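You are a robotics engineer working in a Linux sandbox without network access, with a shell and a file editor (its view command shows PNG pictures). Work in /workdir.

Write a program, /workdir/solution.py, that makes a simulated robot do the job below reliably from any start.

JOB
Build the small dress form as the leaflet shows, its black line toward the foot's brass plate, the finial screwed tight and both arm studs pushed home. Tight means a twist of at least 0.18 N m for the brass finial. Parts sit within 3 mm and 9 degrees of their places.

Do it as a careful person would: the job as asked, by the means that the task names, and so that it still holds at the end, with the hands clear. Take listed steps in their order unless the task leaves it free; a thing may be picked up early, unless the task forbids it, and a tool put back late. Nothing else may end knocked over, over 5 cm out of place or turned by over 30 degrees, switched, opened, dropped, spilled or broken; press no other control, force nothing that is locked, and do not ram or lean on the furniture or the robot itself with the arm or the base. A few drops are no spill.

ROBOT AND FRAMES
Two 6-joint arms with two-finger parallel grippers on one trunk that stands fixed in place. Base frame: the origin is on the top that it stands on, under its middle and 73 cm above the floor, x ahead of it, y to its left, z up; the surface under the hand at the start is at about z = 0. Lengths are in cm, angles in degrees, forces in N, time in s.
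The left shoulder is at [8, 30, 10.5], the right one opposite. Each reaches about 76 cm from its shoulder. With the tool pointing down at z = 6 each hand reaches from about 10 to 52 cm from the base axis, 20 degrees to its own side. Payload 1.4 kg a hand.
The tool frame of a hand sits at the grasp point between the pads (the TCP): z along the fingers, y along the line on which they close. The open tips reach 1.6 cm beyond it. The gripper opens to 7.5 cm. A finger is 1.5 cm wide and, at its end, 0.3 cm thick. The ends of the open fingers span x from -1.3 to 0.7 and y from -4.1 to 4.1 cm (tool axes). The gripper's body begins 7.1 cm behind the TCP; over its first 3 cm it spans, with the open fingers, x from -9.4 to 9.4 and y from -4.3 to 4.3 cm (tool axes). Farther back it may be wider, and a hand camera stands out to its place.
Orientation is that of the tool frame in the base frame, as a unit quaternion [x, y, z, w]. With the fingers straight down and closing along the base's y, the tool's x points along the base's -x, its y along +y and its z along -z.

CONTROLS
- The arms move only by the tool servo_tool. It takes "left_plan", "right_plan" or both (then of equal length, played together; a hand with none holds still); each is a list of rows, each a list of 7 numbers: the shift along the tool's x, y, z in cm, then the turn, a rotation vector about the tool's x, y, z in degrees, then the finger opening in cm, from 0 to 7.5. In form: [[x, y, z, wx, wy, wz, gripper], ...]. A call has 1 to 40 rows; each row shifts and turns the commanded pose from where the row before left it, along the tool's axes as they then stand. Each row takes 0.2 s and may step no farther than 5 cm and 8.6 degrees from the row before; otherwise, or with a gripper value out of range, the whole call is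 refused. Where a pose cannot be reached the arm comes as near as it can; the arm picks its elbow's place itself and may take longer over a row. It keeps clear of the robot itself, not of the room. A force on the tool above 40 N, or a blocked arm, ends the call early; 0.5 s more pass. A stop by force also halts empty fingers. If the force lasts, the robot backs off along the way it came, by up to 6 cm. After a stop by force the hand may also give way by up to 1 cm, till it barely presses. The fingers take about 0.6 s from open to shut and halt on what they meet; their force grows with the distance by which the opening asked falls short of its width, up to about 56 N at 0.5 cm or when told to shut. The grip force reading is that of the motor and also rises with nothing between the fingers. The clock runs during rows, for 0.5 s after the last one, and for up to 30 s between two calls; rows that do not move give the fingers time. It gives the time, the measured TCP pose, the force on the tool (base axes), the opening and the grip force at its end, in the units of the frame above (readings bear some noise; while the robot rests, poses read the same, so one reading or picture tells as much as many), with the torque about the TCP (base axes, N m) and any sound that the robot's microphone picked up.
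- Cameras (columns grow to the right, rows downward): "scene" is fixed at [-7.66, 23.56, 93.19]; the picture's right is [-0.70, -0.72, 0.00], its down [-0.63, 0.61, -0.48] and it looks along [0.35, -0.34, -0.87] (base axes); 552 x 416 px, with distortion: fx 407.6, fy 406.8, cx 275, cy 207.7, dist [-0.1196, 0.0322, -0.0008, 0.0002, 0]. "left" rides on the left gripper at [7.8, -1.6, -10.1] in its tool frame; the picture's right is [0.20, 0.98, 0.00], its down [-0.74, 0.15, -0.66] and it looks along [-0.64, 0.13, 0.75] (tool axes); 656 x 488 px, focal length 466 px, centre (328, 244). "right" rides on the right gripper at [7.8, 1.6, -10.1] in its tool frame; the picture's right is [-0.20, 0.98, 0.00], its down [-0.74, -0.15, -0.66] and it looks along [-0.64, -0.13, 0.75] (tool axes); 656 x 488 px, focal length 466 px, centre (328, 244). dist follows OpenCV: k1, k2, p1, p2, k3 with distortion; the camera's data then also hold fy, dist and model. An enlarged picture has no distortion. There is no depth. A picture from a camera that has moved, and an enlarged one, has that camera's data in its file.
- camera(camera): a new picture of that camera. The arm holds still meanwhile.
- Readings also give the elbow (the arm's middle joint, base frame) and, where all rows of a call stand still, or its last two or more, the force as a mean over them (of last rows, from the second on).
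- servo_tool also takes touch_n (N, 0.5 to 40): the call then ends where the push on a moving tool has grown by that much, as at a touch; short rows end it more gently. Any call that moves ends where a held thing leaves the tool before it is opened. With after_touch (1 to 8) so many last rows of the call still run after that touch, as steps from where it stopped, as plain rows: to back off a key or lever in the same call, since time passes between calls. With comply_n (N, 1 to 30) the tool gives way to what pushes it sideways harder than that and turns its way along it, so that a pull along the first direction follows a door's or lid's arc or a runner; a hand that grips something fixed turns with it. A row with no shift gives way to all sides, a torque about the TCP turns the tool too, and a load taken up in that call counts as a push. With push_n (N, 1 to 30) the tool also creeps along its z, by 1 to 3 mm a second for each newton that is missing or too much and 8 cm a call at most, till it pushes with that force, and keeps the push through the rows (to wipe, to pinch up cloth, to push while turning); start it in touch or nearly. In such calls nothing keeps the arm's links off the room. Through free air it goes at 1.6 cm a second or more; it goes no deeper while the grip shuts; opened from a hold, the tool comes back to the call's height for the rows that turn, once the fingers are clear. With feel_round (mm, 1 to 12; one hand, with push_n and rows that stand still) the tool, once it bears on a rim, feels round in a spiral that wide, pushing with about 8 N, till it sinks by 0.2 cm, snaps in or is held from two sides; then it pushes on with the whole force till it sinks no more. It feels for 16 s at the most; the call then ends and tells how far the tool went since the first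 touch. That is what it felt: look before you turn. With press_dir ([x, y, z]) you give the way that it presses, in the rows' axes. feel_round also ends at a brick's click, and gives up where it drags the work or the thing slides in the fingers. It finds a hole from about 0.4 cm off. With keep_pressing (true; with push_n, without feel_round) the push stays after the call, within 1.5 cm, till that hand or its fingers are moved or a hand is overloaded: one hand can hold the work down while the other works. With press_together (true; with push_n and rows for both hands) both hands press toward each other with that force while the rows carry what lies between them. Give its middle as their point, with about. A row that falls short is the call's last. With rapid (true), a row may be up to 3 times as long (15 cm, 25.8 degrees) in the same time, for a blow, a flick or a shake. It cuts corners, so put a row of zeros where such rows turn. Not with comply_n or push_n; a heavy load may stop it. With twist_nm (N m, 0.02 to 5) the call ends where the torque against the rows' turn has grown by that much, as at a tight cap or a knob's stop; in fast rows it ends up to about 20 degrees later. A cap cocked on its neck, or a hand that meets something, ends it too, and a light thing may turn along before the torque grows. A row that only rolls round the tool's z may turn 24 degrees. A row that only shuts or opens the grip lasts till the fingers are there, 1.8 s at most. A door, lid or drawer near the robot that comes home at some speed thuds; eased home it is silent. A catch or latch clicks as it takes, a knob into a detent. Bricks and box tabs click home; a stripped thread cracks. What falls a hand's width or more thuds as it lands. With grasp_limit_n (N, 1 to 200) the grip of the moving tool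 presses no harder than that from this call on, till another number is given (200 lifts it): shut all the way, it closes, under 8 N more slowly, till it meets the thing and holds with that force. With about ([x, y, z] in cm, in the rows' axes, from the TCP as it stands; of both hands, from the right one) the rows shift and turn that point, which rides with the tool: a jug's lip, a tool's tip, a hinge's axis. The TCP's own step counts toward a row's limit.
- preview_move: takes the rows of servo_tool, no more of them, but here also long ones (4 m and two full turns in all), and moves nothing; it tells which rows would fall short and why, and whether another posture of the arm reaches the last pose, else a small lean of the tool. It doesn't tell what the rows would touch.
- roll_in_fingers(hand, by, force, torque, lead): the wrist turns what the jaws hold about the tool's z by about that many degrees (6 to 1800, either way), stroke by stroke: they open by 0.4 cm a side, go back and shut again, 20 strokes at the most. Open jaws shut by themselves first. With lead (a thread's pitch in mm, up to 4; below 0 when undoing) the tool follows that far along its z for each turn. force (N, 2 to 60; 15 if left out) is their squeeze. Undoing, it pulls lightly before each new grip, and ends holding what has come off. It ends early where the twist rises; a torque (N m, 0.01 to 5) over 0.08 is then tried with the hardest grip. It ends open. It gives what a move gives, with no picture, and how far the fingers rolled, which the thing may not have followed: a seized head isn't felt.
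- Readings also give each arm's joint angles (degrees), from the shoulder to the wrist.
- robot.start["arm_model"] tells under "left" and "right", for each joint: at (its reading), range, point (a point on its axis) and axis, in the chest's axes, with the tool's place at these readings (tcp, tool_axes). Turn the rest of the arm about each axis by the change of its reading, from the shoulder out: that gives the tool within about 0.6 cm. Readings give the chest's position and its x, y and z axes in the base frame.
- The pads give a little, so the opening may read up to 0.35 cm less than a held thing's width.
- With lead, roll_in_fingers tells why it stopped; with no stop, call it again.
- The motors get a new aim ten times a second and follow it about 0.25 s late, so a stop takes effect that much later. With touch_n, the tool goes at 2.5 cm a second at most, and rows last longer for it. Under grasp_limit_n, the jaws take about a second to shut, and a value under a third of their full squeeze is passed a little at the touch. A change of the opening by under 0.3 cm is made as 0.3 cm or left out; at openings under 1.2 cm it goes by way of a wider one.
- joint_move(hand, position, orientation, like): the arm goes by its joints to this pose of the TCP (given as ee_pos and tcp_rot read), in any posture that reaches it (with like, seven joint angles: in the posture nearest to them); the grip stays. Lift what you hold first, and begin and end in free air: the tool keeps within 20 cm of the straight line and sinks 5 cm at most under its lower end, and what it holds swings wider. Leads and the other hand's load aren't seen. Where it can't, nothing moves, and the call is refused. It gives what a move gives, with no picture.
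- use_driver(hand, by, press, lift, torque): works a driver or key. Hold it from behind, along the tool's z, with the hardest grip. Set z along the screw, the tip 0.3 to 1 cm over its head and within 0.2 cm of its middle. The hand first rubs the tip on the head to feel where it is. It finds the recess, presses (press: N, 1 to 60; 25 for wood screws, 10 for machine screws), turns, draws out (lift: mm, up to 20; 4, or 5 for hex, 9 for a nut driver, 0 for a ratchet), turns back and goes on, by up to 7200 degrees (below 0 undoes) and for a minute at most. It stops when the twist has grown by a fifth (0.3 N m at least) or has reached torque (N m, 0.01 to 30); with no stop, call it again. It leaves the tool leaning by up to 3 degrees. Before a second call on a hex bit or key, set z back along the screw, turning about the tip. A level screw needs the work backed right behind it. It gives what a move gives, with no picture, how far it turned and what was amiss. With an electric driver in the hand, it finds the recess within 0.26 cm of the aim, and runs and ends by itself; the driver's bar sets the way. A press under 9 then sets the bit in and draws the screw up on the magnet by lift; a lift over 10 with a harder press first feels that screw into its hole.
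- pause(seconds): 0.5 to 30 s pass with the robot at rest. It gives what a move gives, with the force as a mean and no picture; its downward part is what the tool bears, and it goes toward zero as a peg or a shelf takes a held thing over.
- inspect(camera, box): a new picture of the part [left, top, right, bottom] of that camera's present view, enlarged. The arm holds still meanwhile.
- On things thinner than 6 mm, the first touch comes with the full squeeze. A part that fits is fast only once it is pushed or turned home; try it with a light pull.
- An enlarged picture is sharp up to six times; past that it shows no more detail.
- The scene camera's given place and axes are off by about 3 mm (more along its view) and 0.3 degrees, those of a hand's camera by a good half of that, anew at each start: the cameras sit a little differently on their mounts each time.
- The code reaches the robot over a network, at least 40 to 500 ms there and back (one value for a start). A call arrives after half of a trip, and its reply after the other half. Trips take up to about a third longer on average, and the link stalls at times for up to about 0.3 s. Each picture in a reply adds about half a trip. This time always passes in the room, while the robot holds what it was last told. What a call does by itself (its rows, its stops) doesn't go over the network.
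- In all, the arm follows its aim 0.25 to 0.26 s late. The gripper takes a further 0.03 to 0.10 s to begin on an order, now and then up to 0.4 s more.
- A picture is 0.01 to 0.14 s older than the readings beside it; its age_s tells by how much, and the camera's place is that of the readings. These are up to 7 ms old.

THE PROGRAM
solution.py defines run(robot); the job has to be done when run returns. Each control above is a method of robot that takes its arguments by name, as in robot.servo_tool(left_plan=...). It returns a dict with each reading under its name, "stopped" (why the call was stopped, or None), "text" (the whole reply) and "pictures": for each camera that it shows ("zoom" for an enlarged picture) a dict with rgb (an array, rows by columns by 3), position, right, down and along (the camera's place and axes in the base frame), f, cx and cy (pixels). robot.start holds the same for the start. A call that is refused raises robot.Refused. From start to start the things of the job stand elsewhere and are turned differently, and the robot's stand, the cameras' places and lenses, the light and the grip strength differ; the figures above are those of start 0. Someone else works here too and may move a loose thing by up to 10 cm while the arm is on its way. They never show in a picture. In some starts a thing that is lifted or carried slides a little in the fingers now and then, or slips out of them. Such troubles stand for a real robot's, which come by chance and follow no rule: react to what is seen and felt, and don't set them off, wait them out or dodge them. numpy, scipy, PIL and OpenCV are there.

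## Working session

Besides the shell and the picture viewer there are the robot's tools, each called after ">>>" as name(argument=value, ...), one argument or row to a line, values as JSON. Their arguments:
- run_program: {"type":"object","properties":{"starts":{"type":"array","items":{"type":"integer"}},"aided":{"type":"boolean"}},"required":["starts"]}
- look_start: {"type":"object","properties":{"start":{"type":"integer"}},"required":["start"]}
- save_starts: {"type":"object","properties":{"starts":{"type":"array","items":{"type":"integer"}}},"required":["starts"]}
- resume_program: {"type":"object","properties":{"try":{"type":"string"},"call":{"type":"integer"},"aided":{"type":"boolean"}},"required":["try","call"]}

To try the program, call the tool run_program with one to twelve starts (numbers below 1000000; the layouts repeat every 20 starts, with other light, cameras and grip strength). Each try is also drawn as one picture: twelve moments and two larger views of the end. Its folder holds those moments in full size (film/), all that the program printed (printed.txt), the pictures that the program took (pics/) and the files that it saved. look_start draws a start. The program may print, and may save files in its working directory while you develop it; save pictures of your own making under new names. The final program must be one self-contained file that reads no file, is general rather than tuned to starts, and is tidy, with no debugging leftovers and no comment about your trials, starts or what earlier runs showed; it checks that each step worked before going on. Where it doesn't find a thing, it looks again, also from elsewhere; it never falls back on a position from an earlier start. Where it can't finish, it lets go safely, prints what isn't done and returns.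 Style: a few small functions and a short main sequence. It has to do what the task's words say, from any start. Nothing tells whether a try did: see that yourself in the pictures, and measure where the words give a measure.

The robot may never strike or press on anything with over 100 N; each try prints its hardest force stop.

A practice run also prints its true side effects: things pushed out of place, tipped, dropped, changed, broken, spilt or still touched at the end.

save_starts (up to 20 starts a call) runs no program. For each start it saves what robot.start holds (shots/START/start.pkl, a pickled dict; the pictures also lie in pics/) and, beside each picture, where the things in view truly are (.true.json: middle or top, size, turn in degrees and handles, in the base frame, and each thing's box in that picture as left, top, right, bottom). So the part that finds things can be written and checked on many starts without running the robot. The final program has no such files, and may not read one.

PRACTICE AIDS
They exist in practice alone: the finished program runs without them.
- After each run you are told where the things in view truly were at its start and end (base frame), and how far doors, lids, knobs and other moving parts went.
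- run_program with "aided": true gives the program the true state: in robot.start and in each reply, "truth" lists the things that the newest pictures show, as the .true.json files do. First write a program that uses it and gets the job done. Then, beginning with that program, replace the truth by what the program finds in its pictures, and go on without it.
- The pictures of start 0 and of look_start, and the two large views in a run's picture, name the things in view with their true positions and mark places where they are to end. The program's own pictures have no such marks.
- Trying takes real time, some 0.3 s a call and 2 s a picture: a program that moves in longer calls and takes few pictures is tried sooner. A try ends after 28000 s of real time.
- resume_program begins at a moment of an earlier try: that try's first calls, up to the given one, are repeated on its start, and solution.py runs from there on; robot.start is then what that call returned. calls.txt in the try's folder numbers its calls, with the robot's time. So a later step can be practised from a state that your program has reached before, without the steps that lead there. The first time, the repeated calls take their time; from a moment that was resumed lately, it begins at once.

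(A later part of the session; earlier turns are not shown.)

>>> run_program(
  starts=[41,42,44,45,47,52,55,57,59,88],
  aided=true,
)

```text
start 41: the program ran to its end; ended at 2471 s after 1147 calls; force stops 0; side effects: none; picture: runs/052_start41/film.png
truly, at the start (base frame, cm): black foot middle [23.5, -0.2, 1.7], turned 37.0 degrees; column middle [36.8, -18.4, 13.5], turned -94.0 degrees; turned stem middle [18.8, -41.2, 1.9], turned 47.0 degrees; hem plate middle [25.4, 28.4, 0.4], turned -61.0 degrees; hip section middle [39.5, 23.0, 1.8], turned 55.0 degrees; waist section middle [40.6, -46.6, 1.6], turned -55.0 degrees; rib section middle [38.4, -2.7, 1.0], turned -101.0 degrees; bust section middle [24.9, 40.4, 1.3], turned -142.0 degrees; shoulder section middle [44.8, 7.7, 1.7], turned -112.0 degrees; neck section middle [30.3, -33.5, 0.9], turned -107.0 degrees; neck plate middle [64.5, -34.4, 0.4], turned -150.0 degrees; arm stud middle [30.1, -16.1, 4.0], turned 86.0 degrees; brass finial middle [17.9, -20.4, 1.4], turned 10.0 degrees; parts holder middle [33.8, -18.2, 2.5], turned -94.0 degrees; dress form leaflet middle [64.0, -4.1, 13.3], turned -89.0 degrees
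truly, at the end (base frame, cm): black foot middle [20.4, 0.3, 1.7], turned 102.0 degrees; column middle [20.4, 0.3, 14.1], turned -78.0 degrees; turned stem middle [28.1, -38.4, 1.9], turned -17.0 degrees; hem plate middle [25.4, 28.4, 0.4], turned -61.0 degrees; hip section middle [39.5, 22.9, 1.8], turned 56.0 degrees; waist section middle [40.6, -46.6, 1.6], turned -55.0 degrees; rib section middle [38.4, -2.7, 1.0], turned -101.0 degrees; bust section middle [36.3, 26.7, 2.6], turned -140.0 degrees; shoulder section middle [44.8, 7.7, 1.7], turned -112.0 degrees; neck section middle [28.7, -31.3, 0.9], turned -114.0 degrees; neck plate middle [64.5, -34.4, 0.4], turned -150.0 degrees; arm stud middle [30.6, -16.4, 4.0], turned 161.0 degrees; arm stud middle [30.3, -20.2, 4.0], turned 11.0 degrees; brass finial middle [17.9, -20.4, 1.4], turned 10.0 degrees
drop stem 31.0 ([15.0, -47.1, 1.9], -138.0, 180)
 -> [ 27.9 -38.8] ([28.1, -38.4, 1.9], -17.0, 0)
drop neck 26.0 ([28.7, -31.3, 0.9], -114.0, 0)
 -> [ 28.3 -31.9] ([28.7, -31.3, 0.9], -114.0, 0)
drop bust 22.0 ([36.3, 26.7, 2.6], -140.0, 55)
TROUBLE 1 835 1530.10 cannot find the bust < recover find_again
TROUBLE 2 847 1547.00 the bust is not where it was < stand_up look_over
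TROUBLE 3 985 2002.70 cannot find the bust < recover find_again
TROUBLE 4 997 2018.80 the bust is not where it was < stand_up look_over
TROUBLE 5 1128 2443.40 cannot find the bust < recover find_again
TROUBLE 6 1140 2460.70 the bust is not where it was < stand_up look_over
FAILED bust the bust is not where it was

start 42: the program ran to its end; ended at 2827 s after 1106 calls; force stops 0; side effects: none; picture: runs/052_start42/film.png
truly, at the start (base frame, cm): black foot middle [34.3, -14.5, 1.7], turned -91.0 degrees; column middle [46.5, -36.8, 13.5], turned -109.0 degrees; turned stem middle [23.0, -18.7, 1.9], turned -11.0 degrees; hem plate middle [21.3, 5.2, 0.4], turned -163.0 degrees; hip section middle [47.5, 20.8, 1.8], turned 103.0 degrees; waist section middle [11.0, -48.3, 1.6], turned 57.0 degrees; rib section middle [21.0, -4.6, 1.0], turned -20.0 degrees; bust section middle [31.3, 13.1, 1.3], turned 84.0 degrees; neck section middle [32.4, -50.8, 0.9], turned 29.0 degrees; neck plate middle [23.1, -28.4, 0.4], turned 140.0 degrees; arm stud middle [40.7, -32.8, 4.0], turned 71.0 degrees; arm stud middle [39.5, -36.4, 4.0], turned 71.0 degrees; brass finial middle [43.5, -47.2, 1.4], turned -173.0 degrees; parts holder middle [43.7, -35.8, 2.5], turned -109.0 degrees; dress form leaflet middle [63.6, -15.7, 13.3], turned -91.0 degrees
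truly, at the end (base frame, cm): black foot middle [34.3, -4.7, 1.7], turned -114.0 degrees; column middle [34.3, -4.7, 14.1], turned -114.0 degrees; turned stem middle [23.0, -18.7, 1.9], turned -11.0 degrees; hem plate middle [21.3, 5.2, 0.4], turned -163.0 degrees; hip section middle [47.5, 20.8, 1.8], turned 103.0 degrees; waist section middle [35.7, -34.0, 3.8], turned 146.0 degrees; rib section middle [21.0, -4.6, 1.0], turned -20.0 degrees; bust section middle [31.3, 13.1, 1.3], turned 84.0 degrees; shoulder section middle [21.2, 14.5, 1.7], turned -32.0 degrees; neck section middle [42.5, -25.9, 0.9], turned 90.0 degrees; neck plate middle [23.1, -28.4, 0.4], turned 140.0 degrees; brass finial middle [50.0, -30.0, 1.4], turned -8.0 degrees; parts holder middle [44.2, -35.8, 2.5], turned -112.0 degrees
drop finial 28.0 ([50.0, -30.0, 1.4], -8.0, 143)
TROUBLE 1 298 520.10 no way to take the finial < stand_up bring next_move
 -> [ 50.  -29.1] ([50.0, -30.0, 1.4], -8.0, 143)
drop neck 26.0 ([42.5, -25.9, 0.9], 90.0, 0)
 -> [ 42.6 -25.2] ([42.5, -25.9, 0.9], 90.0, 0)
drop waist 26.0 ([35.7, -34.0, 3.8], 146.0, 42)
TROUBLE 2 514 1059.10 cannot find the waist < recover find_again
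gone waist [0.02 0.06 0.  ]
TROUBLE 3 630 1420.40 cannot find the waist < keep_track find_again
gone waist [0.01 0.05 0.01]
TROUBLE 4 751 1805.70 cannot find the waist < keep_track find_again
gone waist [0.01 0.05 0.01]
TROUBLE 5 864 2133.20 cannot find the waist < keep_track find_again
gone waist [0.02 0.05 0.  ]
TROUBLE 6 985 2476.90 cannot find the waist < keep_track find_again
gone waist [0.01 0.04 0.  ]
TROUBLE 7 1101 2823.10 cannot find the waist < keep_track find_again
FAILED waist cannot find the waist

start 44: the program ran to its end; ended at 2661 s after 1181 calls; force stops 0; side effects: none; picture: runs/052_start44/film.png
truly, at the start (base frame, cm): black foot middle [32.3, -12.3, 1.7], turned 0.0 degrees; column middle [40.6, -32.2, 13.5], turned -104.0 degrees; turned stem middle [23.6, -38.2, 1.9], turned 118.0 degrees; hem plate middle [14.4, -2.0, 0.4], turned -63.0 degrees; hip section middle [46.9, 5.4, 1.8], turned 61.0 degrees; waist section middle [43.5, -47.4, 1.6], turned -129.0 degrees; rib section middle [47.0, -11.5, 1.0], turned 152.0 degrees; bust section middle [27.8, 2.1, 1.3], turned 160.0 degrees; shoulder section middle [35.5, 11.7, 1.7], turned -5.0 degrees; neck section middle [58.6, -45.5, 0.9], turned 167.0 degrees; neck plate middle [12.8, -37.0, 0.4], turned -8.0 degrees; arm stud middle [34.4, -28.7, 4.0], turned 76.0 degrees; arm stud middle [33.5, -32.4, 4.0], turned 76.0 degrees; brass finial middle [51.7, -32.1, 1.4], turned -81.0 degrees; parts holder middle [37.6, -31.5, 2.5], turned -104.0 degrees; dress form leaflet middle [64.4, -7.7, 13.3], turned -90.0 degrees
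truly, at the end (base frame, cm): black foot middle [28.0, -0.8, 1.7], turned -79.0 degrees; column middle [28.0, -0.8, 14.1], turned -79.0 degrees; turned stem middle [23.6, -38.2, 1.9], turned 118.0 degrees; hem plate middle [14.4, -2.0, 0.4], turned -63.0 degrees; hip section middle [46.9, 5.4, 1.8], turned 61.0 degrees; waist section middle [43.5, -47.4, 1.6], turned -129.0 degrees; rib section middle [46.9, -11.6, 1.0], turned 152.0 degrees; bust section middle [25.4, -23.1, 1.3], turned -6.0 degrees; shoulder section middle [32.0, 6.5, 2.4], turned -28.0 degrees; neck section middle [40.1, -7.8, 0.9], turned -152.0 degrees; neck plate middle [12.8, -37.0, 0.4], turned -8.0 degrees; arm stud middle [35.4, -28.3, 4.0], turned 125.0 degrees; arm stud middle [34.3, -31.9, 4.0], turned 78.0 degrees; brass finial middle [14.7, 10.7, 1.4], turned 62.0 degrees; parts holder middle [38.5, -31.2, 2.5], turned -107.0 degrees
TROUBLE 1 225 520.50 cannot find: neck plate < survey
drop neck 31.0 ([40.1, -7.8, 0.9], -152.0, 0)
 -> [40.1 -6.7] ([40.1, -7.8, 0.9], -152.0, 0)
drop finial 26.0 ([40.7, -21.3, 1.3], -33.0, 88)
 -> [14.7 12. ] ([14.7, 10.7, 1.4], 62.0, 0)
drop shoulder 30.0 ([32.0, 6.5, 2.4], -28.0, 19)
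TROUBLE 2 879 1838.50 cannot find the shoulder < recover find_again
TROUBLE 3 889 1848.80 the shoulder is not where it was < stand_up look_over
TROUBLE 4 1022 2251.70 cannot find the shoulder < recover find_again
TROUBLE 5 1034 2265.60 the shoulder is not where it was < stand_up look_over
TROUBLE 6 1162 2636.60 cannot find the shoulder < recover find_again
TROUBLE 7 1174 2650.90 the shoulder is not where it was < stand_up look_over
FAILED shoulder the shoulder is not where it was

start 45: the program ran to its end; ended at 721 s after 441 calls; force stops 0; side effects: none; picture: runs/052_start45/film.png
truly, at the start (base frame, cm): black foot middle [24.7, 0.1, 1.7], turned 162.0 degrees; column middle [36.3, -17.1, 13.5], turned -80.0 degrees; turned stem middle [29.0, -31.7, 1.9], turned -159.0 degrees; hem plate middle [32.5, 20.7, 0.4], turned 53.0 degrees; hip section middle [47.5, 38.6, 1.8], turned -56.0 degrees; waist section middle [43.4, -29.4, 1.6], turned -1.0 degrees; rib section middle [16.2, 14.5, 1.0], turned 43.0 degrees; bust section middle [44.4, 25.3, 1.3], turned -170.0 degrees; shoulder section middle [23.8, 35.7, 1.7], turned 167.0 degrees; neck section middle [10.3, -0.6, 0.9], turned 43.0 degrees; neck plate middle [25.9, -41.4, 0.4], turned 64.0 degrees; arm stud middle [29.2, -16.4, 4.0], turned 99.0 degrees; brass finial middle [39.6, -39.4, 1.4], turned 172.0 degrees; parts holder middle [33.3, -17.6, 2.5], turned -80.0 degrees; dress form leaflet middle [63.1, 1.9, 13.3], turned -93.0 degrees
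truly, at the end (base frame, cm): black foot middle [24.8, 3.9, 1.7], turned 84.0 degrees; column middle [24.8, 4.0, 14.1], turned -96.0 degrees; turned stem middle [38.9, 10.9, 1.9], turned -145.0 degrees; hem plate middle [32.5, 20.7, 0.4], turned 53.0 degrees; hip section middle [47.5, 38.6, 1.8], turned -56.0 degrees; waist section middle [43.5, -29.4, 1.6], turned -1.0 degrees; rib section middle [16.2, 14.5, 1.0], turned 43.0 degrees; bust section middle [49.5, 12.9, 1.3], turned 165.0 degrees; shoulder section middle [23.8, 35.7, 1.7], turned 167.0 degrees; neck section middle [10.3, -0.6, 0.9], turned 43.0 degrees; neck plate middle [25.9, -41.4, 0.4], turned 64.0 degrees; arm stud middle [29.7, -16.7, 4.0], turned 150.0 degrees; arm stud middle [30.2, -20.4, 4.0], turned 37.0 degrees; brass finial middle [57.8, -31.0, 1.4], turned -173.0 degrees
drop finial 22.0 ([57.8, -31.0, 1.4], -173.0, 0)
 -> [ 59.3 -31.8] ([57.8, -31.0, 1.4], -173.0, 0)
drop stem 30.0 ([38.9, 10.9, 1.9], -145.0, 0)
 -> [40.3 10. ] ([38.9, 10.9, 1.9], -145.0, 0)
drop bust 13.0 ([49.5, 12.9, 1.3], 165.0, 0)
 -> [50.6 11.6] ([49.5, 12.9, 1.3], 165.0, 0)

start 47: the program ran to its end; ended at 1223 s after 865 calls; force stops 0; side effects: none; picture: runs/052_start47/film.png
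truly, at the start (base frame, cm): black foot middle [35.1, 9.3, 1.7], turned 178.0 degrees; column middle [42.1, -4.9, 13.5], turned -85.0 degrees; turned stem middle [33.4, 29.1, 1.9], turned -134.0 degrees; hem plate middle [4.2, 15.2, 0.4], turned 164.0 degrees; hip section middle [22.2, 18.7, 1.8], turned -98.0 degrees; waist section middle [19.0, -29.3, 1.6], turned 149.0 degrees; rib section middle [23.4, -1.2, 1.0], turned -87.0 degrees; bust section middle [24.7, 40.5, 1.3], turned 33.0 degrees; shoulder section middle [35.9, 37.7, 1.7], turned 48.0 degrees; neck section middle [33.3, -17.8, 0.9], turned 18.0 degrees; neck plate middle [26.2, -11.6, 0.4], turned -130.0 degrees; arm stud middle [35.2, -3.7, 4.0], turned 95.0 degrees; arm stud middle [35.5, -7.4, 4.0], turned 95.0 degrees; brass finial middle [49.6, -18.7, 1.4], turned 76.0 degrees; parts holder middle [39.1, -5.2, 2.5], turned -85.0 degrees; dress form leaflet middle [59.1, 9.4, 13.3], turned -91.0 degrees
truly, at the end (base frame, cm): black foot middle [20.1, -1.5, 1.7], turned -102.0 degrees; column middle [20.0, -1.5, 14.1], turned -102.0 degrees; turned stem middle [33.4, 29.1, 1.9], turned -134.0 degrees; hem plate middle [4.2, 15.2, 0.4], turned 164.0 degrees; hip section middle [22.2, 18.7, 1.8], turned -97.0 degrees; waist section middle [19.0, -29.3, 1.6], turned 149.0 degrees; rib section middle [26.9, -20.5, 1.0], turned -139.0 degrees; bust section middle [30.0, 17.1, 1.3], turned -72.0 degrees; shoulder section middle [35.9, 37.7, 1.7], turned 48.0 degrees; neck section middle [42.4, 6.4, 0.9], turned -105.0 degrees; neck plate middle [43.1, -19.4, 0.4], turned 157.0 degrees; arm stud middle [34.7, -4.6, 4.0], turned 18.0 degrees; arm stud middle [34.9, -8.6, 4.0], turned 163.0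 degrees; brass finial middle [31.1, 10.3, 1.4], turned 124.0 degrees
TROUBLE 1 227 388.00 the foot is not where it was < place_foot bring take
   ! left 462.70 ['stopped in row 9 (left hand): the held thing left the tool; the commanded pose is now the measured one']
TROUBLE 2 272 463.50 left arm: stopped in row 9 (left hand): the held thing left the tool; the commanded pose is now the measured one < place_foot bring take go play
drop finial 24.0 ([55.9, -15.9, 1.3], 71.0, 88)
 -> [30.9 10.2] ([31.1, 10.3, 1.4], 124.0, 0)
drop neck 32.0 None
TROUBLE 3 624 922.90 no way to take the neck < stand_up bring next_move
TROUBLE 4 636 932.60 no way to take the neck < stand_up bring next_move
TROUBLE 5 648 941.80 no way to take the neck < stand_up bring next_move
 -> [42.6  5.9] ([42.4, 6.4, 0.9], -105.0, 0)
gone neck plate [ 0.   -0.01 -0.  ]
drop bust 26.0 ([30.0, 17.1, 1.3], -72.0, 0)
 -> [30.4 16.5] ([30.0, 17.1, 1.3], -72.0, 0)

start 52: the program ran to its end; ended at 740 s after 469 calls; force stops 0; side effects: none; picture: runs/052_start52/film.png
truly, at the start (base frame, cm): black foot middle [35.2, 14.7, 1.7], turned 12.0 degrees; column middle [34.4, -7.4, 13.5], turned -125.0 degrees; turned stem middle [43.7, -8.8, 1.9], turned -120.0 degrees; hem plate middle [26.9, 35.9, 0.4], turned -135.0 degrees; hip section middle [46.5, 49.8, 1.8], turned -153.0 degrees; waist section middle [60.0, -18.9, 1.6], turned -76.0 degrees; rib section middle [40.7, 29.9, 1.0], turned 76.0 degrees; bust section middle [9.7, 45.8, 1.3], turned -166.0 degrees; shoulder section middle [23.3, 47.7, 1.7], turned -140.0 degrees; neck section middle [30.4, -16.9, 0.9], turned -128.0 degrees; neck plate middle [16.8, 2.2, 0.4], turned -129.0 degrees; arm stud middle [29.9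, -2.0, 4.0], turned 55.0 degrees; arm stud middle [27.8, -5.1, 4.0], turned 55.0 degrees; brass finial middle [19.9, -16.9, 1.4], turned -141.0 degrees; parts holder middle [32.0, -5.7, 2.5], turned -125.0 degrees; dress form leaflet middle [64.1, 15.3, 13.3], turned -89.0 degrees
truly, at the end (base frame, cm): black foot middle [19.6, 2.6, 1.7], turned -73.0 degrees; column middle [19.6, 2.6, 14.1], turned -73.0 degrees; turned stem middle [43.7, -8.8, 1.9], turned -120.0 degrees; hem plate middle [26.9, 35.9, 0.4], turned -135.0 degrees; hip section middle [46.5, 49.8, 1.8], turned -153.0 degrees; waist section middle [60.0, -18.9, 1.6], turned -76.0 degrees; rib section middle [40.7, 29.9, 1.0], turned 76.0 degrees; bust section middle [9.7, 45.8, 1.3], turned -166.0 degrees; shoulder section middle [23.3, 47.7, 1.7], turned -140.0 degrees; neck section middle [29.1, 17.0, 0.9], turned 105.0 degrees; neck plate middle [35.3, -20.3, 0.4], turned -73.0 degrees; arm stud middle [30.2, -1.8, 4.0], turned 83.0 degrees; arm stud middle [28.2, -5.0, 4.0], turned 19.0 degrees; brass finial middle [22.7, -6.2, 1.4], turned -137.0 degrees
drop neck 29.0 ([26.4, -10.6, 1.4], -21.0, 90)
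 -> [29.5 16.4] ([29.1, 17.0, 0.9], 105.0, 0)
drop finial 29.0 ([22.7, -6.2, 1.4], -137.0, 0)
 -> [22.9 -6.5] ([22.7, -6.2, 1.4], -137.0, 0)

start 55: the program ran to its end; ended at 986 s after 748 calls; force stops 0; side effects: none; picture: runs/052_start55/film.png
truly, at the start (base frame, cm): black foot middle [21.0, -6.6, 1.7], turned -151.0 degrees; column middle [37.9, -24.6, 13.5], turned -86.0 degrees; turned stem middle [26.9, 12.9, 1.9], turned -149.0 degrees; hem plate middle [13.6, 13.2, 0.4], turned -117.0 degrees; hip section middle [45.9, 23.2, 1.8], turned -112.0 degrees; waist section middle [22.4, -35.4, 1.6], turned -77.0 degrees; rib section middle [48.0, -3.3, 1.0], turned 73.0 degrees; bust section middle [23.1, 36.6, 1.3], turned 62.0 degrees; shoulder section middle [39.5, 13.4, 1.7], turned -4.0 degrees; neck section middle [39.2, 4.2, 0.9], turned -74.0 degrees; neck plate middle [47.9, -21.2, 0.4], turned -15.0 degrees; arm stud middle [30.9, -23.2, 4.0], turned 94.0 degrees; brass finial middle [33.7, -5.0, 1.4], turned -60.0 degrees; parts holder middle [34.9, -24.8, 2.5], turned -86.0 degrees; dress form leaflet middle [63.5, -3.8, 13.3], turned -90.0 degrees
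truly, at the end (base frame, cm): black foot middle [19.2, -2.0, 1.7], turned -102.0 degrees; column middle [19.2, -2.0, 14.1], turned -102.0 degrees; turned stem middle [33.9, 24.1, 1.9], turned -67.0 degrees; hem plate middle [13.6, 13.2, 0.4], turned -117.0 degrees; hip section middle [45.9, 23.2, 1.8], turned -112.0 degrees; waist section middle [22.4, -35.4, 1.6], turned -77.0 degrees; rib section middle [48.1, -3.5, 1.0], turned 70.0 degrees; bust section middle [23.1, 36.6, 1.3], turned 62.0 degrees; shoulder section middle [37.3, 9.3, 1.7], turned -16.0 degrees; neck plate middle [47.9, -21.2, 0.4], turned -15.0 degrees; arm stud middle [31.5, -23.3, 4.0], turned 18.0 degrees; brass finial middle [33.7, -5.1, 1.4], turned -60.0 degrees; parts holder middle [35.4, -25.0, 2.5], turned -87.0 degrees
drop neck 28.0 ([32.6, -1.8, 0.9], -117.0, 0)
 -> [33.2 -1.7] ([32.6, -1.8, 0.9], -117.0, 0)
drop stem 33.0 ([44.4, 0.5, 1.7], 23.0, 90)
gone neck [-0.06  0.01 -0.  ]
 -> [35.1 24.1] ([33.9, 24.1, 1.9], -67.0, 0)
drop shoulder 26.0 ([37.3, 9.3, 1.7], -16.0, 0)
 -> [37.9  9.6] ([37.3, 9.3, 1.7], -16.0, 0)

start 57: the program ran to its end; ended at 4788 s after 1437 calls; force stops 0; side effects: none; picture: runs/052_start57/film.png
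truly, at the start (base frame, cm): black foot middle [37.9, -5.8, 1.7], turned -106.0 degrees; column middle [36.4, -27.3, 13.5], turned -108.0 degrees; turned stem middle [46.9, -22.8, 1.9], turned -77.0 degrees; hem plate middle [16.8, -8.0, 0.4], turned -35.0 degrees; hip section middle [51.8, 36.3, 1.8], turned 86.0 degrees; waist section middle [41.3, -42.5, 1.6], turned -106.0 degrees; rib section middle [27.5, 13.6, 1.0], turned -175.0 degrees; bust section middle [14.5, 14.9, 1.3], turned -129.0 degrees; shoulder section middle [39.4, 22.4, 1.7], turned -74.0 degrees; neck section middle [48.5, -45.7, 0.9], turned 139.0 degrees; neck plate middle [22.0, -46.9, 0.4], turned 80.0 degrees; arm stud middle [29.4, -27.1, 4.0], turned 72.0 degrees; brass finial middle [50.2, -11.6, 1.4], turned -29.0 degrees; parts holder middle [33.6, -26.4, 2.5], turned -108.0 degrees; dress form leaflet middle [63.7, -5.1, 13.3], turned -90.0 degrees
truly, at the end (base frame, cm): black foot middle [28.5, -1.5, 1.7], turned -109.0 degrees; column middle [28.5, -1.5, 14.1], turned -109.0 degrees; turned stem middle [52.4, -17.0, 1.9], turned -109.0 degrees; hem plate middle [16.8, -8.0, 0.4], turned -35.0 degrees; hip section middle [51.8, 36.3, 1.8], turned 86.0 degrees; waist section middle [41.3, -42.5, 1.6], turned -106.0 degrees; rib section middle [27.5, 13.6, 1.0], turned -175.0 degrees; bust section middle [14.5, 14.9, 1.3], turned -129.0 degrees; shoulder section middle [39.4, 22.4, 1.7], turned -74.0 degrees; neck section middle [48.5, -45.7, 0.9], turned 139.0 degrees; neck plate middle [22.0, -46.9, 0.4], turned 80.0 degrees; arm stud middle [30.7, -23.2, 4.0], turned 126.0 degrees; arm stud middle [29.4, -26.8, 4.0], turned 32.0 degrees; brass finial middle [48.2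, -15.0, 1.3], turned 34.0 degrees; parts holder middle [33.6, -26.3, 2.5], turned -110.0 degrees; dress form leaflet middle [63.7, -5.1, 13.3], turned -90.0 degrees
drop stem 35.0 ([51.2, -16.1, 1.9], -103.0, 0)
 -> [ 48.8 -16.5] ([51.2, -16.1, 1.9], -103.0, 0)
drop finial 32.0 ([48.2, -15.0, 1.3], 34.0, 88)
TROUBLE 1 458 1076.80 cannot find the finial < recover find_again
gone finial [ 0.05 -0.01  0.  ]
TROUBLE 2 578 1563.00 cannot find the finial < keep_track find_again
gone finial [ 0.05 -0.01 -0.  ]
TROUBLE 3 698 2007.00 cannot find the finial < keep_track find_again
gone finial [ 0.05 -0.01  0.  ]
TROUBLE 4 821 2487.00 cannot find the finial < keep_track find_again
gone finial [ 0.05 -0.01 -0.  ]
TROUBLE 5 944 2977.10 cannot find the finial < keep_track find_again
gone finial [ 0.05 -0.01  0.  ]
TROUBLE 6 1067 3399.30 cannot find the finial < keep_track find_again
FAILED finial cannot find the finial
gone finial [ 0.05 -0.01  0.  ]
TROUBLE 7 1185 3825.80 cannot find the finial < keep_track find_again
gone finial [ 0.04 -0.01  0.  ]
TROUBLE 8 1308 4279.50 cannot find the finial < keep_track find_again
gone finial [ 0.04 -0.02  0.  ]
TROUBLE 9 1434 4783.20 cannot find the finial < keep_track find_again

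start 59: the program ran to its end; ended at 1221 s after 881 calls; force stops 0; side effects: none; picture: runs/052_start59/film.png
truly, at the start (base frame, cm): black foot middle [39.7, 1.6, 1.7], turned 109.0 degrees; column middle [36.9, -23.4, 13.5], turned -69.0 degrees; turned stem middle [31.8, -49.2, 1.9], turned 171.0 degrees; hem plate middle [18.6, -14.0, 0.4], turned 102.0 degrees; hip section middle [49.1, 29.9, 1.8], turned -163.0 degrees; waist section middle [55.9, -44.0, 1.6], turned 175.0 degrees; rib section middle [15.5, 19.7, 1.0], turned -15.0 degrees; bust section middle [32.4, 22.6, 1.3], turned 163.0 degrees; shoulder section middle [43.5, 16.7, 1.7], turned -106.0 degrees; neck section middle [26.0, -4.6, 0.9], turned 107.0 degrees; neck plate middle [46.4, -26.4, 0.4], turned 65.0 degrees; arm stud middle [29.9, -24.2, 4.0], turned 111.0 degrees; brass finial middle [45.8, -11.0, 1.4], turned -31.0 degrees; parts holder middle [34.1, -24.5, 2.5], turned -69.0 degrees; dress form leaflet middle [63.7, -7.8, 13.3], turned -90.0 degrees
truly, at the end (base frame, cm): black foot middle [28.2, 6.3, 1.7], turned 114.0 degrees; column middle [28.2, 6.3, 14.1], turned -66.0 degrees; turned stem middle [21.9, 26.4, 1.9], turned 105.0 degrees; hem plate middle [18.6, -14.0, 0.4], turned 102.0 degrees; hip section middle [50.7, 4.3, 1.8], turned -69.0 degrees; waist section middle [55.9, -44.0, 1.6], turned 175.0 degrees; rib section middle [15.5, 19.7, 1.0], turned -15.0 degrees; bust section middle [32.4, 22.6, 1.3], turned 163.0 degrees; shoulder section middle [43.3, 16.8, 1.7], turned -106.0 degrees; neck section middle [28.1, -5.2, 0.9], turned 90.0 degrees; neck plate middle [46.4, -26.4, 0.4], turned 65.0 degrees; arm stud middle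 [30.1, -24.3, 4.0], turned 71.0 degrees; brass finial middle [45.8, -11.0, 1.4], turned -31.0 degrees
drop neck 27.0 ([28.1, -5.2, 0.9], 90.0, 0)
 -> [28.  -4.9] ([28.1, -5.2, 0.9], 90.0, 0)
drop stem 29.0 ([51.3, -5.0, 1.9], -25.0, 180)
 -> [21.9 27. ] ([21.9, 26.4, 1.9], 105.0, 0)
drop hip 31.0 ([50.7, 4.3, 1.8], -69.0, 180)
FAILED hip the hip has fallen over and cannot be stood up

start 88: the program ran to its end; ended at 1146 s after 640 calls; force stops 1, the hardest at 46 N; side effects: none; picture: runs/052_start88/film.png
truly, at the start (base frame, cm): black foot middle [33.1, -7.3, 1.7], turned -172.0 degrees; column middle [44.6, -33.4, 13.5], turned -107.0 degrees; turned stem middle [55.2, -42.0, 1.9], turned -67.0 degrees; hem plate middle [47.8, 21.7, 0.4], turned -115.0 degrees; hip section middle [35.3, 27.5, 1.8], turned 89.0 degrees; waist section middle [22.8, -49.6, 1.6], turned 20.0 degrees; rib section middle [16.5, -4.2, 1.0], turned 124.0 degrees; bust section middle [13.9, 17.3, 1.3], turned -91.0 degrees; shoulder section middle [32.4, 14.9, 1.7], turned 107.0 degrees; neck section middle [39.1, -20.1, 0.9], turned -27.0 degrees; neck plate middle [44.5, -52.2, 0.4], turned -15.0 degrees; arm stud middle [38.6, -29.6, 4.0], turned 73.0 degrees; arm stud middle [37.5, -33.2, 4.0], turned 73.0 degrees; parts holder middle [41.7, -32.5, 2.5], turned -107.0 degrees; dress form leaflet middle [63.6, -12.7, 13.3], turned -91.0 degrees
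truly, at the end (base frame, cm): black foot middle [27.3, -0.1, 1.7], turned 102.0 degrees; column middle [27.3, -0.1, 14.1], turned -78.0 degrees; turned stem middle [55.2, -42.0, 1.9], turned -67.0 degrees; hem plate middle [47.8, 21.7, 0.4], turned -115.0 degrees; hip section middle [35.3, 27.5, 1.8], turned 89.0 degrees; waist section middle [22.8, -49.6, 1.6], turned 20.0 degrees; rib section middle [16.5, -4.2, 1.0], turned 124.0 degrees; bust section middle [19.1, 11.7, 1.3], turned -98.0 degrees; shoulder section middle [32.4, 14.9, 1.7], turned 107.0 degrees; neck section middle [29.1, 4.2, 2.3], turned 34.0 degrees; neck plate middle [44.5, -52.2, 0.4], turned -15.0 degrees; arm stud middle [39.2, -29.7, 4.0], turned 115.0 degrees; arm stud middle [38.0, -33.3, 4.0], turned 38.0 degrees; brass finial middle [55.6, -35.9, 1.4], turned -25.0 degrees; parts holder middle [42.2, -32.6, 2.5], turned -108.0 degrees
TROUBLE 1 179 360.40 the foot is not where it was < place_foot bring take close_on locate
drop finial 32.0 ([55.6, -35.9, 1.4], -25.0, 180)
TROUBLE 2 376 645.00 the finial is not where it was < stand_up look_over
 -> [ 56.4 -36.1] ([55.6, -35.9, 1.4], -25.0, 180)
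drop neck 38.0 ([29.1, 4.3, 2.3], 34.0, 0)
TROUBLE 3 532 1023.60 no way to take the neck < stand_up bring next_move
   ! left 1055.10 ['stopped in row 8 (left hand): the force on the tool passed its limit at 46 N (the readings are from after the stop); the commanded pose is now the m
TROUBLE 4 562 1056.00 left arm: stopped in row 8 (left hand): the force on the tool passed its limit at 46 N (the readings are from after the stop); the commanded pose is now the measured one < stand_up bring take close_on settle play
 -> [29.3  4. ] ([29.1, 4.2, 2.3], 34.0, 0)
drop bust 24.0 ([19.1, 11.7, 1.3], -98.0, 0)
 -> [19.7 11.4] ([19.1, 11.7, 1.3], -98.0, 0)
```

```bash
cd /workdir; grep -h "look over" runs/052_start{42,88,47,57}/log.txt | cut -c1-130; grep "finial" runs/052_start57/log.txt | grep "blob \[ *4[6-9]\|blob \[ *5[0-3]" | head -6;  grep "blob \[ *\(4[6-9]\|5[0-3]\)\.* *[0-9]* *-1[3-8]" runs/052_start57/log.txt | sed -n '5,14p'; grep -n "neck plate\|hand search\|TROUBLE" runs/052_start44/log.txt | grep -v blob | head -40 | cut -c1-100
```

```text
look over 28 finial [0.   0.51] {'finial': ([50.0, -30.0, 1.4], -8.0, 143)}
look over 29 finial [0.43 0.38] {'finial': ([50.0, -30.0, 1.4], -8.0, 143)}
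look over 32 neck [0.88 0.49 0.69] {'neck': ([42.5, -25.9, 0.9], 90.0, 0)}
look over 26 finial [0.   0.37] {'finial': ([55.6, -35.9, 1.4], -25.0, 180)}
look over 27 finial [0.4  0.26] {'finial': ([55.6, -35.9, 1.4], -25.0, 180)}
look over 30 neck [0.64 0.5  0.69] {'neck': ([29.1, 4.3, 2.3], 34.0, 0)}
look over 31 neck [0.   0.51 0.  ] {'neck': ([29.1, 4.3, 2.3], 34.0, 0)}
look over 33 neck [0.81 0.27 0.62] {'neck': ([29.1, 4.2, 2.3], 34.0, 0)}
look over 36 bust [0.8  0.58] {'bust': ([19.1, 11.7, 1.3], -98.0, 0)}
look over 6 foot [0.64] {'foot': ([41.4, 14.5, 1.7], 176.0, 0)}
look over 32 finial [0.43 0.74] {'finial': ([55.9, -15.9, 1.3], 71.0, 88)}
look over 39 finial [0.82 0.52] {'finial': ([31.1, 10.3, 1.4], 124.0, 0)}
look over 42 neck [0.46 0.49 0.62] {}
look over 43 neck [0.42 0.45 0.57] {}
look over 44 neck [0.39 0.48 0.58] {}
look over 45 neck [0.33 0.52 0.59] {}
look over 52 neck [0.   0.71 0.  ] {'neck': ([35.1, -18.9, 1.4], 3.0, 90)}
look over 56 neck [0.76 0.4  0.44] {'neck': ([42.4, 6.4, 0.9], -105.0, 0)}
look over 59 bust [0.78 0.35] {'bust': ([30.0, 17.1, 1.3], -72.0, 0)}
look over 26 stem [0.47 0.   0.44] {'stem': ([51.2, -16.1, 1.9], -103.0, 0)}
  blob [ 51.6 -12. ] 2.09 [('finial', 0, 0.62), ('hem plate', 0, 0.0), ('hip', 0, 0.0)]
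  blob [ 46.4 -46.8] 1.50 [('neck', 0, 0.77), ('finial', 0, 0.13), ('hem plate', 0, 0.0)]
  blob [ 51.6 -12. ] 2.09 [('finial', 0, 0.63), ('hem plate', 0, 0.0), ('hip', 0, 0.0)]
  blob [ 46.4 -46.8] 1.49 [('neck', 0, 0.77), ('finial', 0, 0.12), ('hem plate', 0, 0.0)]
  blob [52.8  1.2] 1.03 [('finial', 0, 0.02), ('hem plate', 0, 0.0), ('hip', 0, 0.0)]
  blob [52.8 -1.2] 1.03 [('finial', 0, 0.02), ('hem plate', 0, 0.0), ('hip', 0, 0.0)]
  blob [ 53.2 -18.8] 1.45 [('stem', 0, 0.63), ('stem', 179, 0.61), ('neck plate', 0, 0.6)]
  blob [ 50.4 -16.8] 1.28 [('stem', 0, 0.61), ('stem', 179, 0.61), ('neck plate', 0, 0.6)]
  blob [ 50.8 -18.8] 1.66 [('stem', 0, 0.61), ('waist', 0, 0.25), ('hem plate', 0, 0.0)]
  blob [ 46.4 -17.2] 1.23 [('finial', 88, 0.68), ('finial', 0, 0.28), ('waist', 0, 0.17)]
  blob [ 50.8 -18.8] 1.14 [('stem', 0, 0.61), ('waist', 0, 0.25), ('hem plate', 0, 0.0)]
  blob [ 52.8 -15.6] 1.36 [('stem', 0, 0.43), ('neck', 0, 0.33), ('waist', 0, 0.26)]
  blob [ 46.4 -15.2] 1.13 [('finial', 88, 0.67), ('finial', 0, 0.54), ('stem', 0, 0.43)]
  blob [ 46.  -14.8] 1.05 [('finial', 88, 0.66), ('finial', 0, 0.55), ('waist', 0, 0.33)]
  blob [ 52.8 -18. ] 1.14 [('stem', 0, 0.51), ('neck plate', 0, 0.43), ('waist', 0, 0.2)]
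  blob [ 46.8 -14.4] 0.78 [('finial', 0, 0.38), ('neck plate', 0, 0.04), ('stem', 0, 0.0)]
100:missing ['neck plate']
119:hand search left 113 15 ['neck plate']
124:hand search left 98 10 ['neck plate']
125:hand search right 88 12 ['neck plate']
127:hand search right 76 6 ['neck plate']
130:hand search left 70 4 ['neck plate']
133:hand search left 66 2 ['neck plate']
135:hand search right 64 5 ['neck plate']
139:hand search right 59 3 ['neck plate']
140:hand search left 56 13 ['neck plate']
141:hand search left 43 7 ['neck plate']
142:hand search right 36 3 ['neck plate']
145:hand search right 33 2 ['neck plate']
146:hand search left 31 10 ['neck plate']
149:hand search left 21 2 ['neck plate']
151:hand search right 19 1 ['neck plate']
152:hand search right 18 1 ['neck plate']
153:hand search left 17 11 ['neck plate']
155:hand search left 6 2 ['neck plate']
164:hand search right 4 1 ['neck plate']
165:hand search left 3 1 ['neck plate']
166:hand search left 2 2 ['neck plate']
167:TROUBLE 1 225 520.50 cannot find: neck plate < survey
264:missing ['neck plate']
265:hand search left 122 9 ['neck plate']
266:hand search left 113 5 ['neck plate']
276:hand search right 108 11 ['neck plate']
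277:hand search right 97 4 ['neck plate']
284:hand search left 93 8 ['neck plate']
285:hand search left 85 3 ['neck plate']
293:hand search right 82 5 ['neck plate']
297:hand search right 77 6 ['neck plate']
299:hand search left 71 15 ['neck plate']
301:hand search left 56 9 ['neck plate']
302:hand search right 47 4 ['neck plate']
303:hand search right 43 3 ['neck plate']
312:seen neck plate 0.69 [ 11.98 -36.96   0.03]
313:hand search left 40 4 []
387:TROUBLE 1 545 1128.60 dropped < step
408:TROUBLE 1 601 1197.40 dropped < step
```

```bash
cd /workdir && wc -l src/*.py && cat tools/b.sh && cat tools/ed.py && cat src/dv.py
```

```text
   373 src/arm.py
    95 src/calib.py
    97 src/dv.py
   111 src/e0.py
   158 src/find.py
   353 src/hand.py
   192 src/job.py
   128 src/kin.py
   266 src/main.py
   234 src/plan.py
   173 src/see.py
   159 src/shapes.py
   330 src/stud.py
   156 src/survey.py
    73 src/world.py
     0 src/x0.py
    20 src/x1.py
    24 src/x10.py
    12 src/x11.py
    13 src/x12.py
     6 src/x13.py
    12 src/x14.py
    12 src/x15.py
    12 src/x16.py
    14 src/x17.py
    14 src/x18.py
     5 src/x19.py
     9 src/x2.py
    15 src/x20.py
    23 src/x21.py
    26 src/x22.py
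    33 src/x23.py
    37 src/x3.py
    19 src/x4.py
    14 src/x5.py
    27 src/x6.py
    31 src/x7.py
    33 src/x8.py
    16 src/x9.py
  3325 total
#!/bin/bash
# usage: b.sh xN [checkpoint.pkl ...]
cd /workdir; f=""; for m in kin shapes see arm world find calib survey hand plan job stud main; do [ -f src/$m.py ] && f="$f src/$m.py"; done
cat $f src/dv.py src/$1.py > solution.py; shift
if [ -n "$1" ]; then echo "STATE='$(for c in "$@"; do base64 -w0 $c; echo -n ' '; done)'" >> solution.py
for c in "$@"; do python3 -c "import pickle;print('$c call',pickle.load(open('$c','rb'))['calls'])"; done; fi
python3 -c "import ast;ast.parse(open('solution.py').read())"
def sub(f,a,b):
    f='/workdir/src/'+f+'.py';s=open(f).read();assert a in s,(f,a);open(f,'w').write(s.replace(a,b))
def cut(f,a,b,new=''):
    f='/workdir/src/'+f+'.py';s=open(f).read();i=s.index(a);j=s.index(b,i+1) if b else len(s);open(f,'w').write(s[:i]+new+s[j:])
import pickle,time
from PIL import Image
np.set_printoptions(precision=2,suppress=True,linewidth=200)
NAMES={'black foot':'foot','turned stem':'stem','brass finial':'finial','dress form leaflet':'leaflet','parts holder':'holder'}
def tname(t): return NAMES.get(t['name'],t['name'].replace(' section',''))
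def tpose(t):
    n=tname(t);return pose(t['centre'],rot(2,t['yaw']))@pose([0,.2 if n=='bust' else 0,-t['size'][2]/2])
def truths(r): return {tname(t):tpose(t) for t in r.get('truth',[]) if 'stud' not in t['name']}
def tr(r,n): return [(t['centre'],t['yaw'],t['tilt']) for t in r.get('truth',[]) if tname(t)==n]
def extra(r): return [l for l in r['text'].split('\n') if not l.startswith(('left_','right_','chest','t:','left joints','right joints','stops so far'))]
def dev_reply(a):
    e=extra(a.reply)
    if e: dev_log('   !',a.hand,a.reply.get('t'),str(e)[:150],quiet='short' in str(e))
def proj(c,P):
    d=np.asarray(P,float)-c['position'];z=d@c['along'];x=d@c['right']/z;y=d@c['down']/z
    if 'dist' in c:
        k=c['dist'];r2=x*x+y*y;g=1+k[0]*r2+k[1]*r2*r2;x,y=x*g,y*g
    return np.stack([c['cx']+c['f']*x,c['cy']+c.get('fy',c['f'])*y],-1),z
def snap(robot,name,cam,box=None,**extra):
    r=robot.camera(camera=cam) if box is None else robot.inspect(camera=cam,box=[int(b) for b in box])
    p=r['pictures'][cam if box is None else 'zoom']
    Image.fromarray(p['rgb']).save(name+'.png')
    pickle.dump(dict(cam={k:v for k,v in p.items() if k!='rgb'},r={k:v for k,v in r.items() if k!='pictures'},**extra),open(name+'.pkl','wb'))
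    return r
def mount0(h):
    s=1 if h=='right' else -1
    M=np.array([[-.2*s,.98,0],[-.74,-.15*s,-.66],[-.64,-.13*s,.755]]).T
    return pose([7.8,1.6*s,-10.1],Rotation.from_matrix(M).as_matrix())
def draw(view,items,im=None,skip=None):
    im=view.rgb.copy() if im is None else im
    for mesh,P,col,*sk in items:
        pts=visible_outline(view,mesh,P,sk)[0]
        for u in view.project(pts): cv2.circle(im,tuple((u*16).round().astype(int)),14,col,-1,cv2.LINE_AA,4)
    return im
def label(im,s): cv2.putText(im,s,(4,22),0,0.7,(0,0,0),4);cv2.putText(im,s,(4,22),0,0.7,(255,255,0),2);return im
def dev_view(a,v): pass
def save_view(name,v,**extra):
    Image.fromarray(v.rgb).save(name+'.png',compress_level=1);pickle.dump(dict({k:x for k,x in v.__dict__.items() if k not in('rgb','blocked')},**extra),open(name+'.pkl','wb'))
def load_view(name):
    v=View.__new__(View);v.__dict__.update(pickle.load(open(name+'.pkl','rb')));v.rgb=np.array(Image.open(name+'.png').convert('RGB'));v.blocked=None;return v
OPT=[]
def dev_options(o): OPT.append(sorted(o,key=lambda x:-x[1].score))
def fmt(a): return f'{a:.2f}' if isinstance(a,(float,np.floating)) else str(a)
def dev_log(*a,quiet=False):
    s=' '.join(map(fmt,a));open('log.txt','a').write(s+'\n')
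    if not quiet and str(a[0]) not in('sight',' cost','mount'): print(s)
PV=["every row is in reach"]
def dev_preview(a,r):
    k=''.join(c for c in r['text'] if not c.isdigit())
    if k not in PV: PV.append(k);print('PREVIEW',{k:v for k,v in r.items() if k not in('truth',)})
NF=[0]
def dev_fit(view,name,f,mesh=None,skip=None):
    NF[0]+=1;im=view.rgb.copy();pts=visible_outline(view,mesh or MESHES[name],f.pose,skip or (name,))[0]
    for u in view.project(pts): cv2.circle(im,tuple((u*16).round().astype(int)),12,(255,0,255),-1,cv2.LINE_AA,4)
    Image.fromarray(label(im[::-1,::-1].copy(),f'{NF[0]} {name} {f.score:.2f}')).save(f'f{NF[0]:03}.jpg',quality=88)
TRUE={};RAW={};CALLS=[0];STATE=None
class Spy:
    def __init__(s,robot): s.r=robot;s.start=robot.start;s.Refused=robot.Refused;s.note(robot.start)
    def note(s,r):
        TRUE.update(truths(r));RAW.update({tname(t):t for t in r.get('truth',[])})
    def __getattr__(s,k):
        def g(**kw):
            CALLS[0]+=1;r=getattr(s.r,k)(**kw);s.note(r);return r
        return g
KEEP=('errors','mount','given_mount','held','hold','load','weight','bias','force','command','posture','opening','barred','doubt')
def checkpoint(c,tag):
    st=dict(calls=CALLS[0],cell={k:v for k,v in c.__dict__.items() if k not in('robot','left','right','arms','scene')},arms=[{k:getattr(a,k) for k in KEEP} for a in c.arms],reply={k:v for k,v in c.left.reply.items() if k!='pictures'})
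    pickle.dump(st,open(f'ck_{tag.replace(" ","_")}.pkl','wb'));dev_log('CK',tag,CALLS[0],c.left.reply['t'],quiet=True)
def start(robot):
    r=Spy(robot)
    if STATE is None: return Cell(r)
    import base64;S=[pickle.loads(base64.b64decode(x)) for x in STATE.split()];S=[x for x in S if np.abs(np.r_[x['reply']['left_ee_pos'],x['reply']['right_ee_pos']]-np.r_[robot.start['left_ee_pos'],robot.start['right_ee_pos']]).max()<.5]
    if not S:
        assert robot.start['t']<1;return Cell(r)
    st=S[0];CALLS[0]=st['calls'];r.start=st['reply'];c=Cell(r)
    c.places.update(st['cell'].pop('places'));c.__dict__.update(st['cell'])
    for a,d in zip(c.arms,st['arms']): a.doubt=0;a.__dict__.update(d)
    return c
def truly(c,*names,cams=('scene','right','left')):
    o={}
    for cam in cams:
        for t in c.robot.camera(camera=cam).get('truth',[]):
            if tname(t) in names: o.setdefault(tname(t),(t['centre'],t['yaw'],t['tilt']))
        if len(o)==len(names): break
    return o
def true_studs(c):
    if not RAW: return
    T=[t for cam in ('right','left') for t in c.robot.camera(camera=cam).get('truth',[])];S=[t for t in T if tname(t)=='shoulder']
    if S: return sorted({(*((np.array(t['centre'])-S[0]['centre'])@rot(2,S[0]['yaw'])).round(2).tolist(),t['tilt']) for t in T if 'stud' in t['name'] and t['centre'][2]>10}),S[0]['centre'],S[0]['tilt']
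NT=[0]
def dev_trouble(c,t):
    import traceback
    NT[0]+=1;dev_log('TROUBLE',NT[0],CALLS[0],c.left.reply['t'],t,'<',' '.join(f.name for f in traceback.extract_tb(t.__traceback__)[1:]))
    for cam in('scene','left','right'): snap(c.robot,f't{NT[0]}{cam}',cam)
    if NT[0]>=MAXT: raise SystemExit
MAXT=8
def dev_end(c): pass
```

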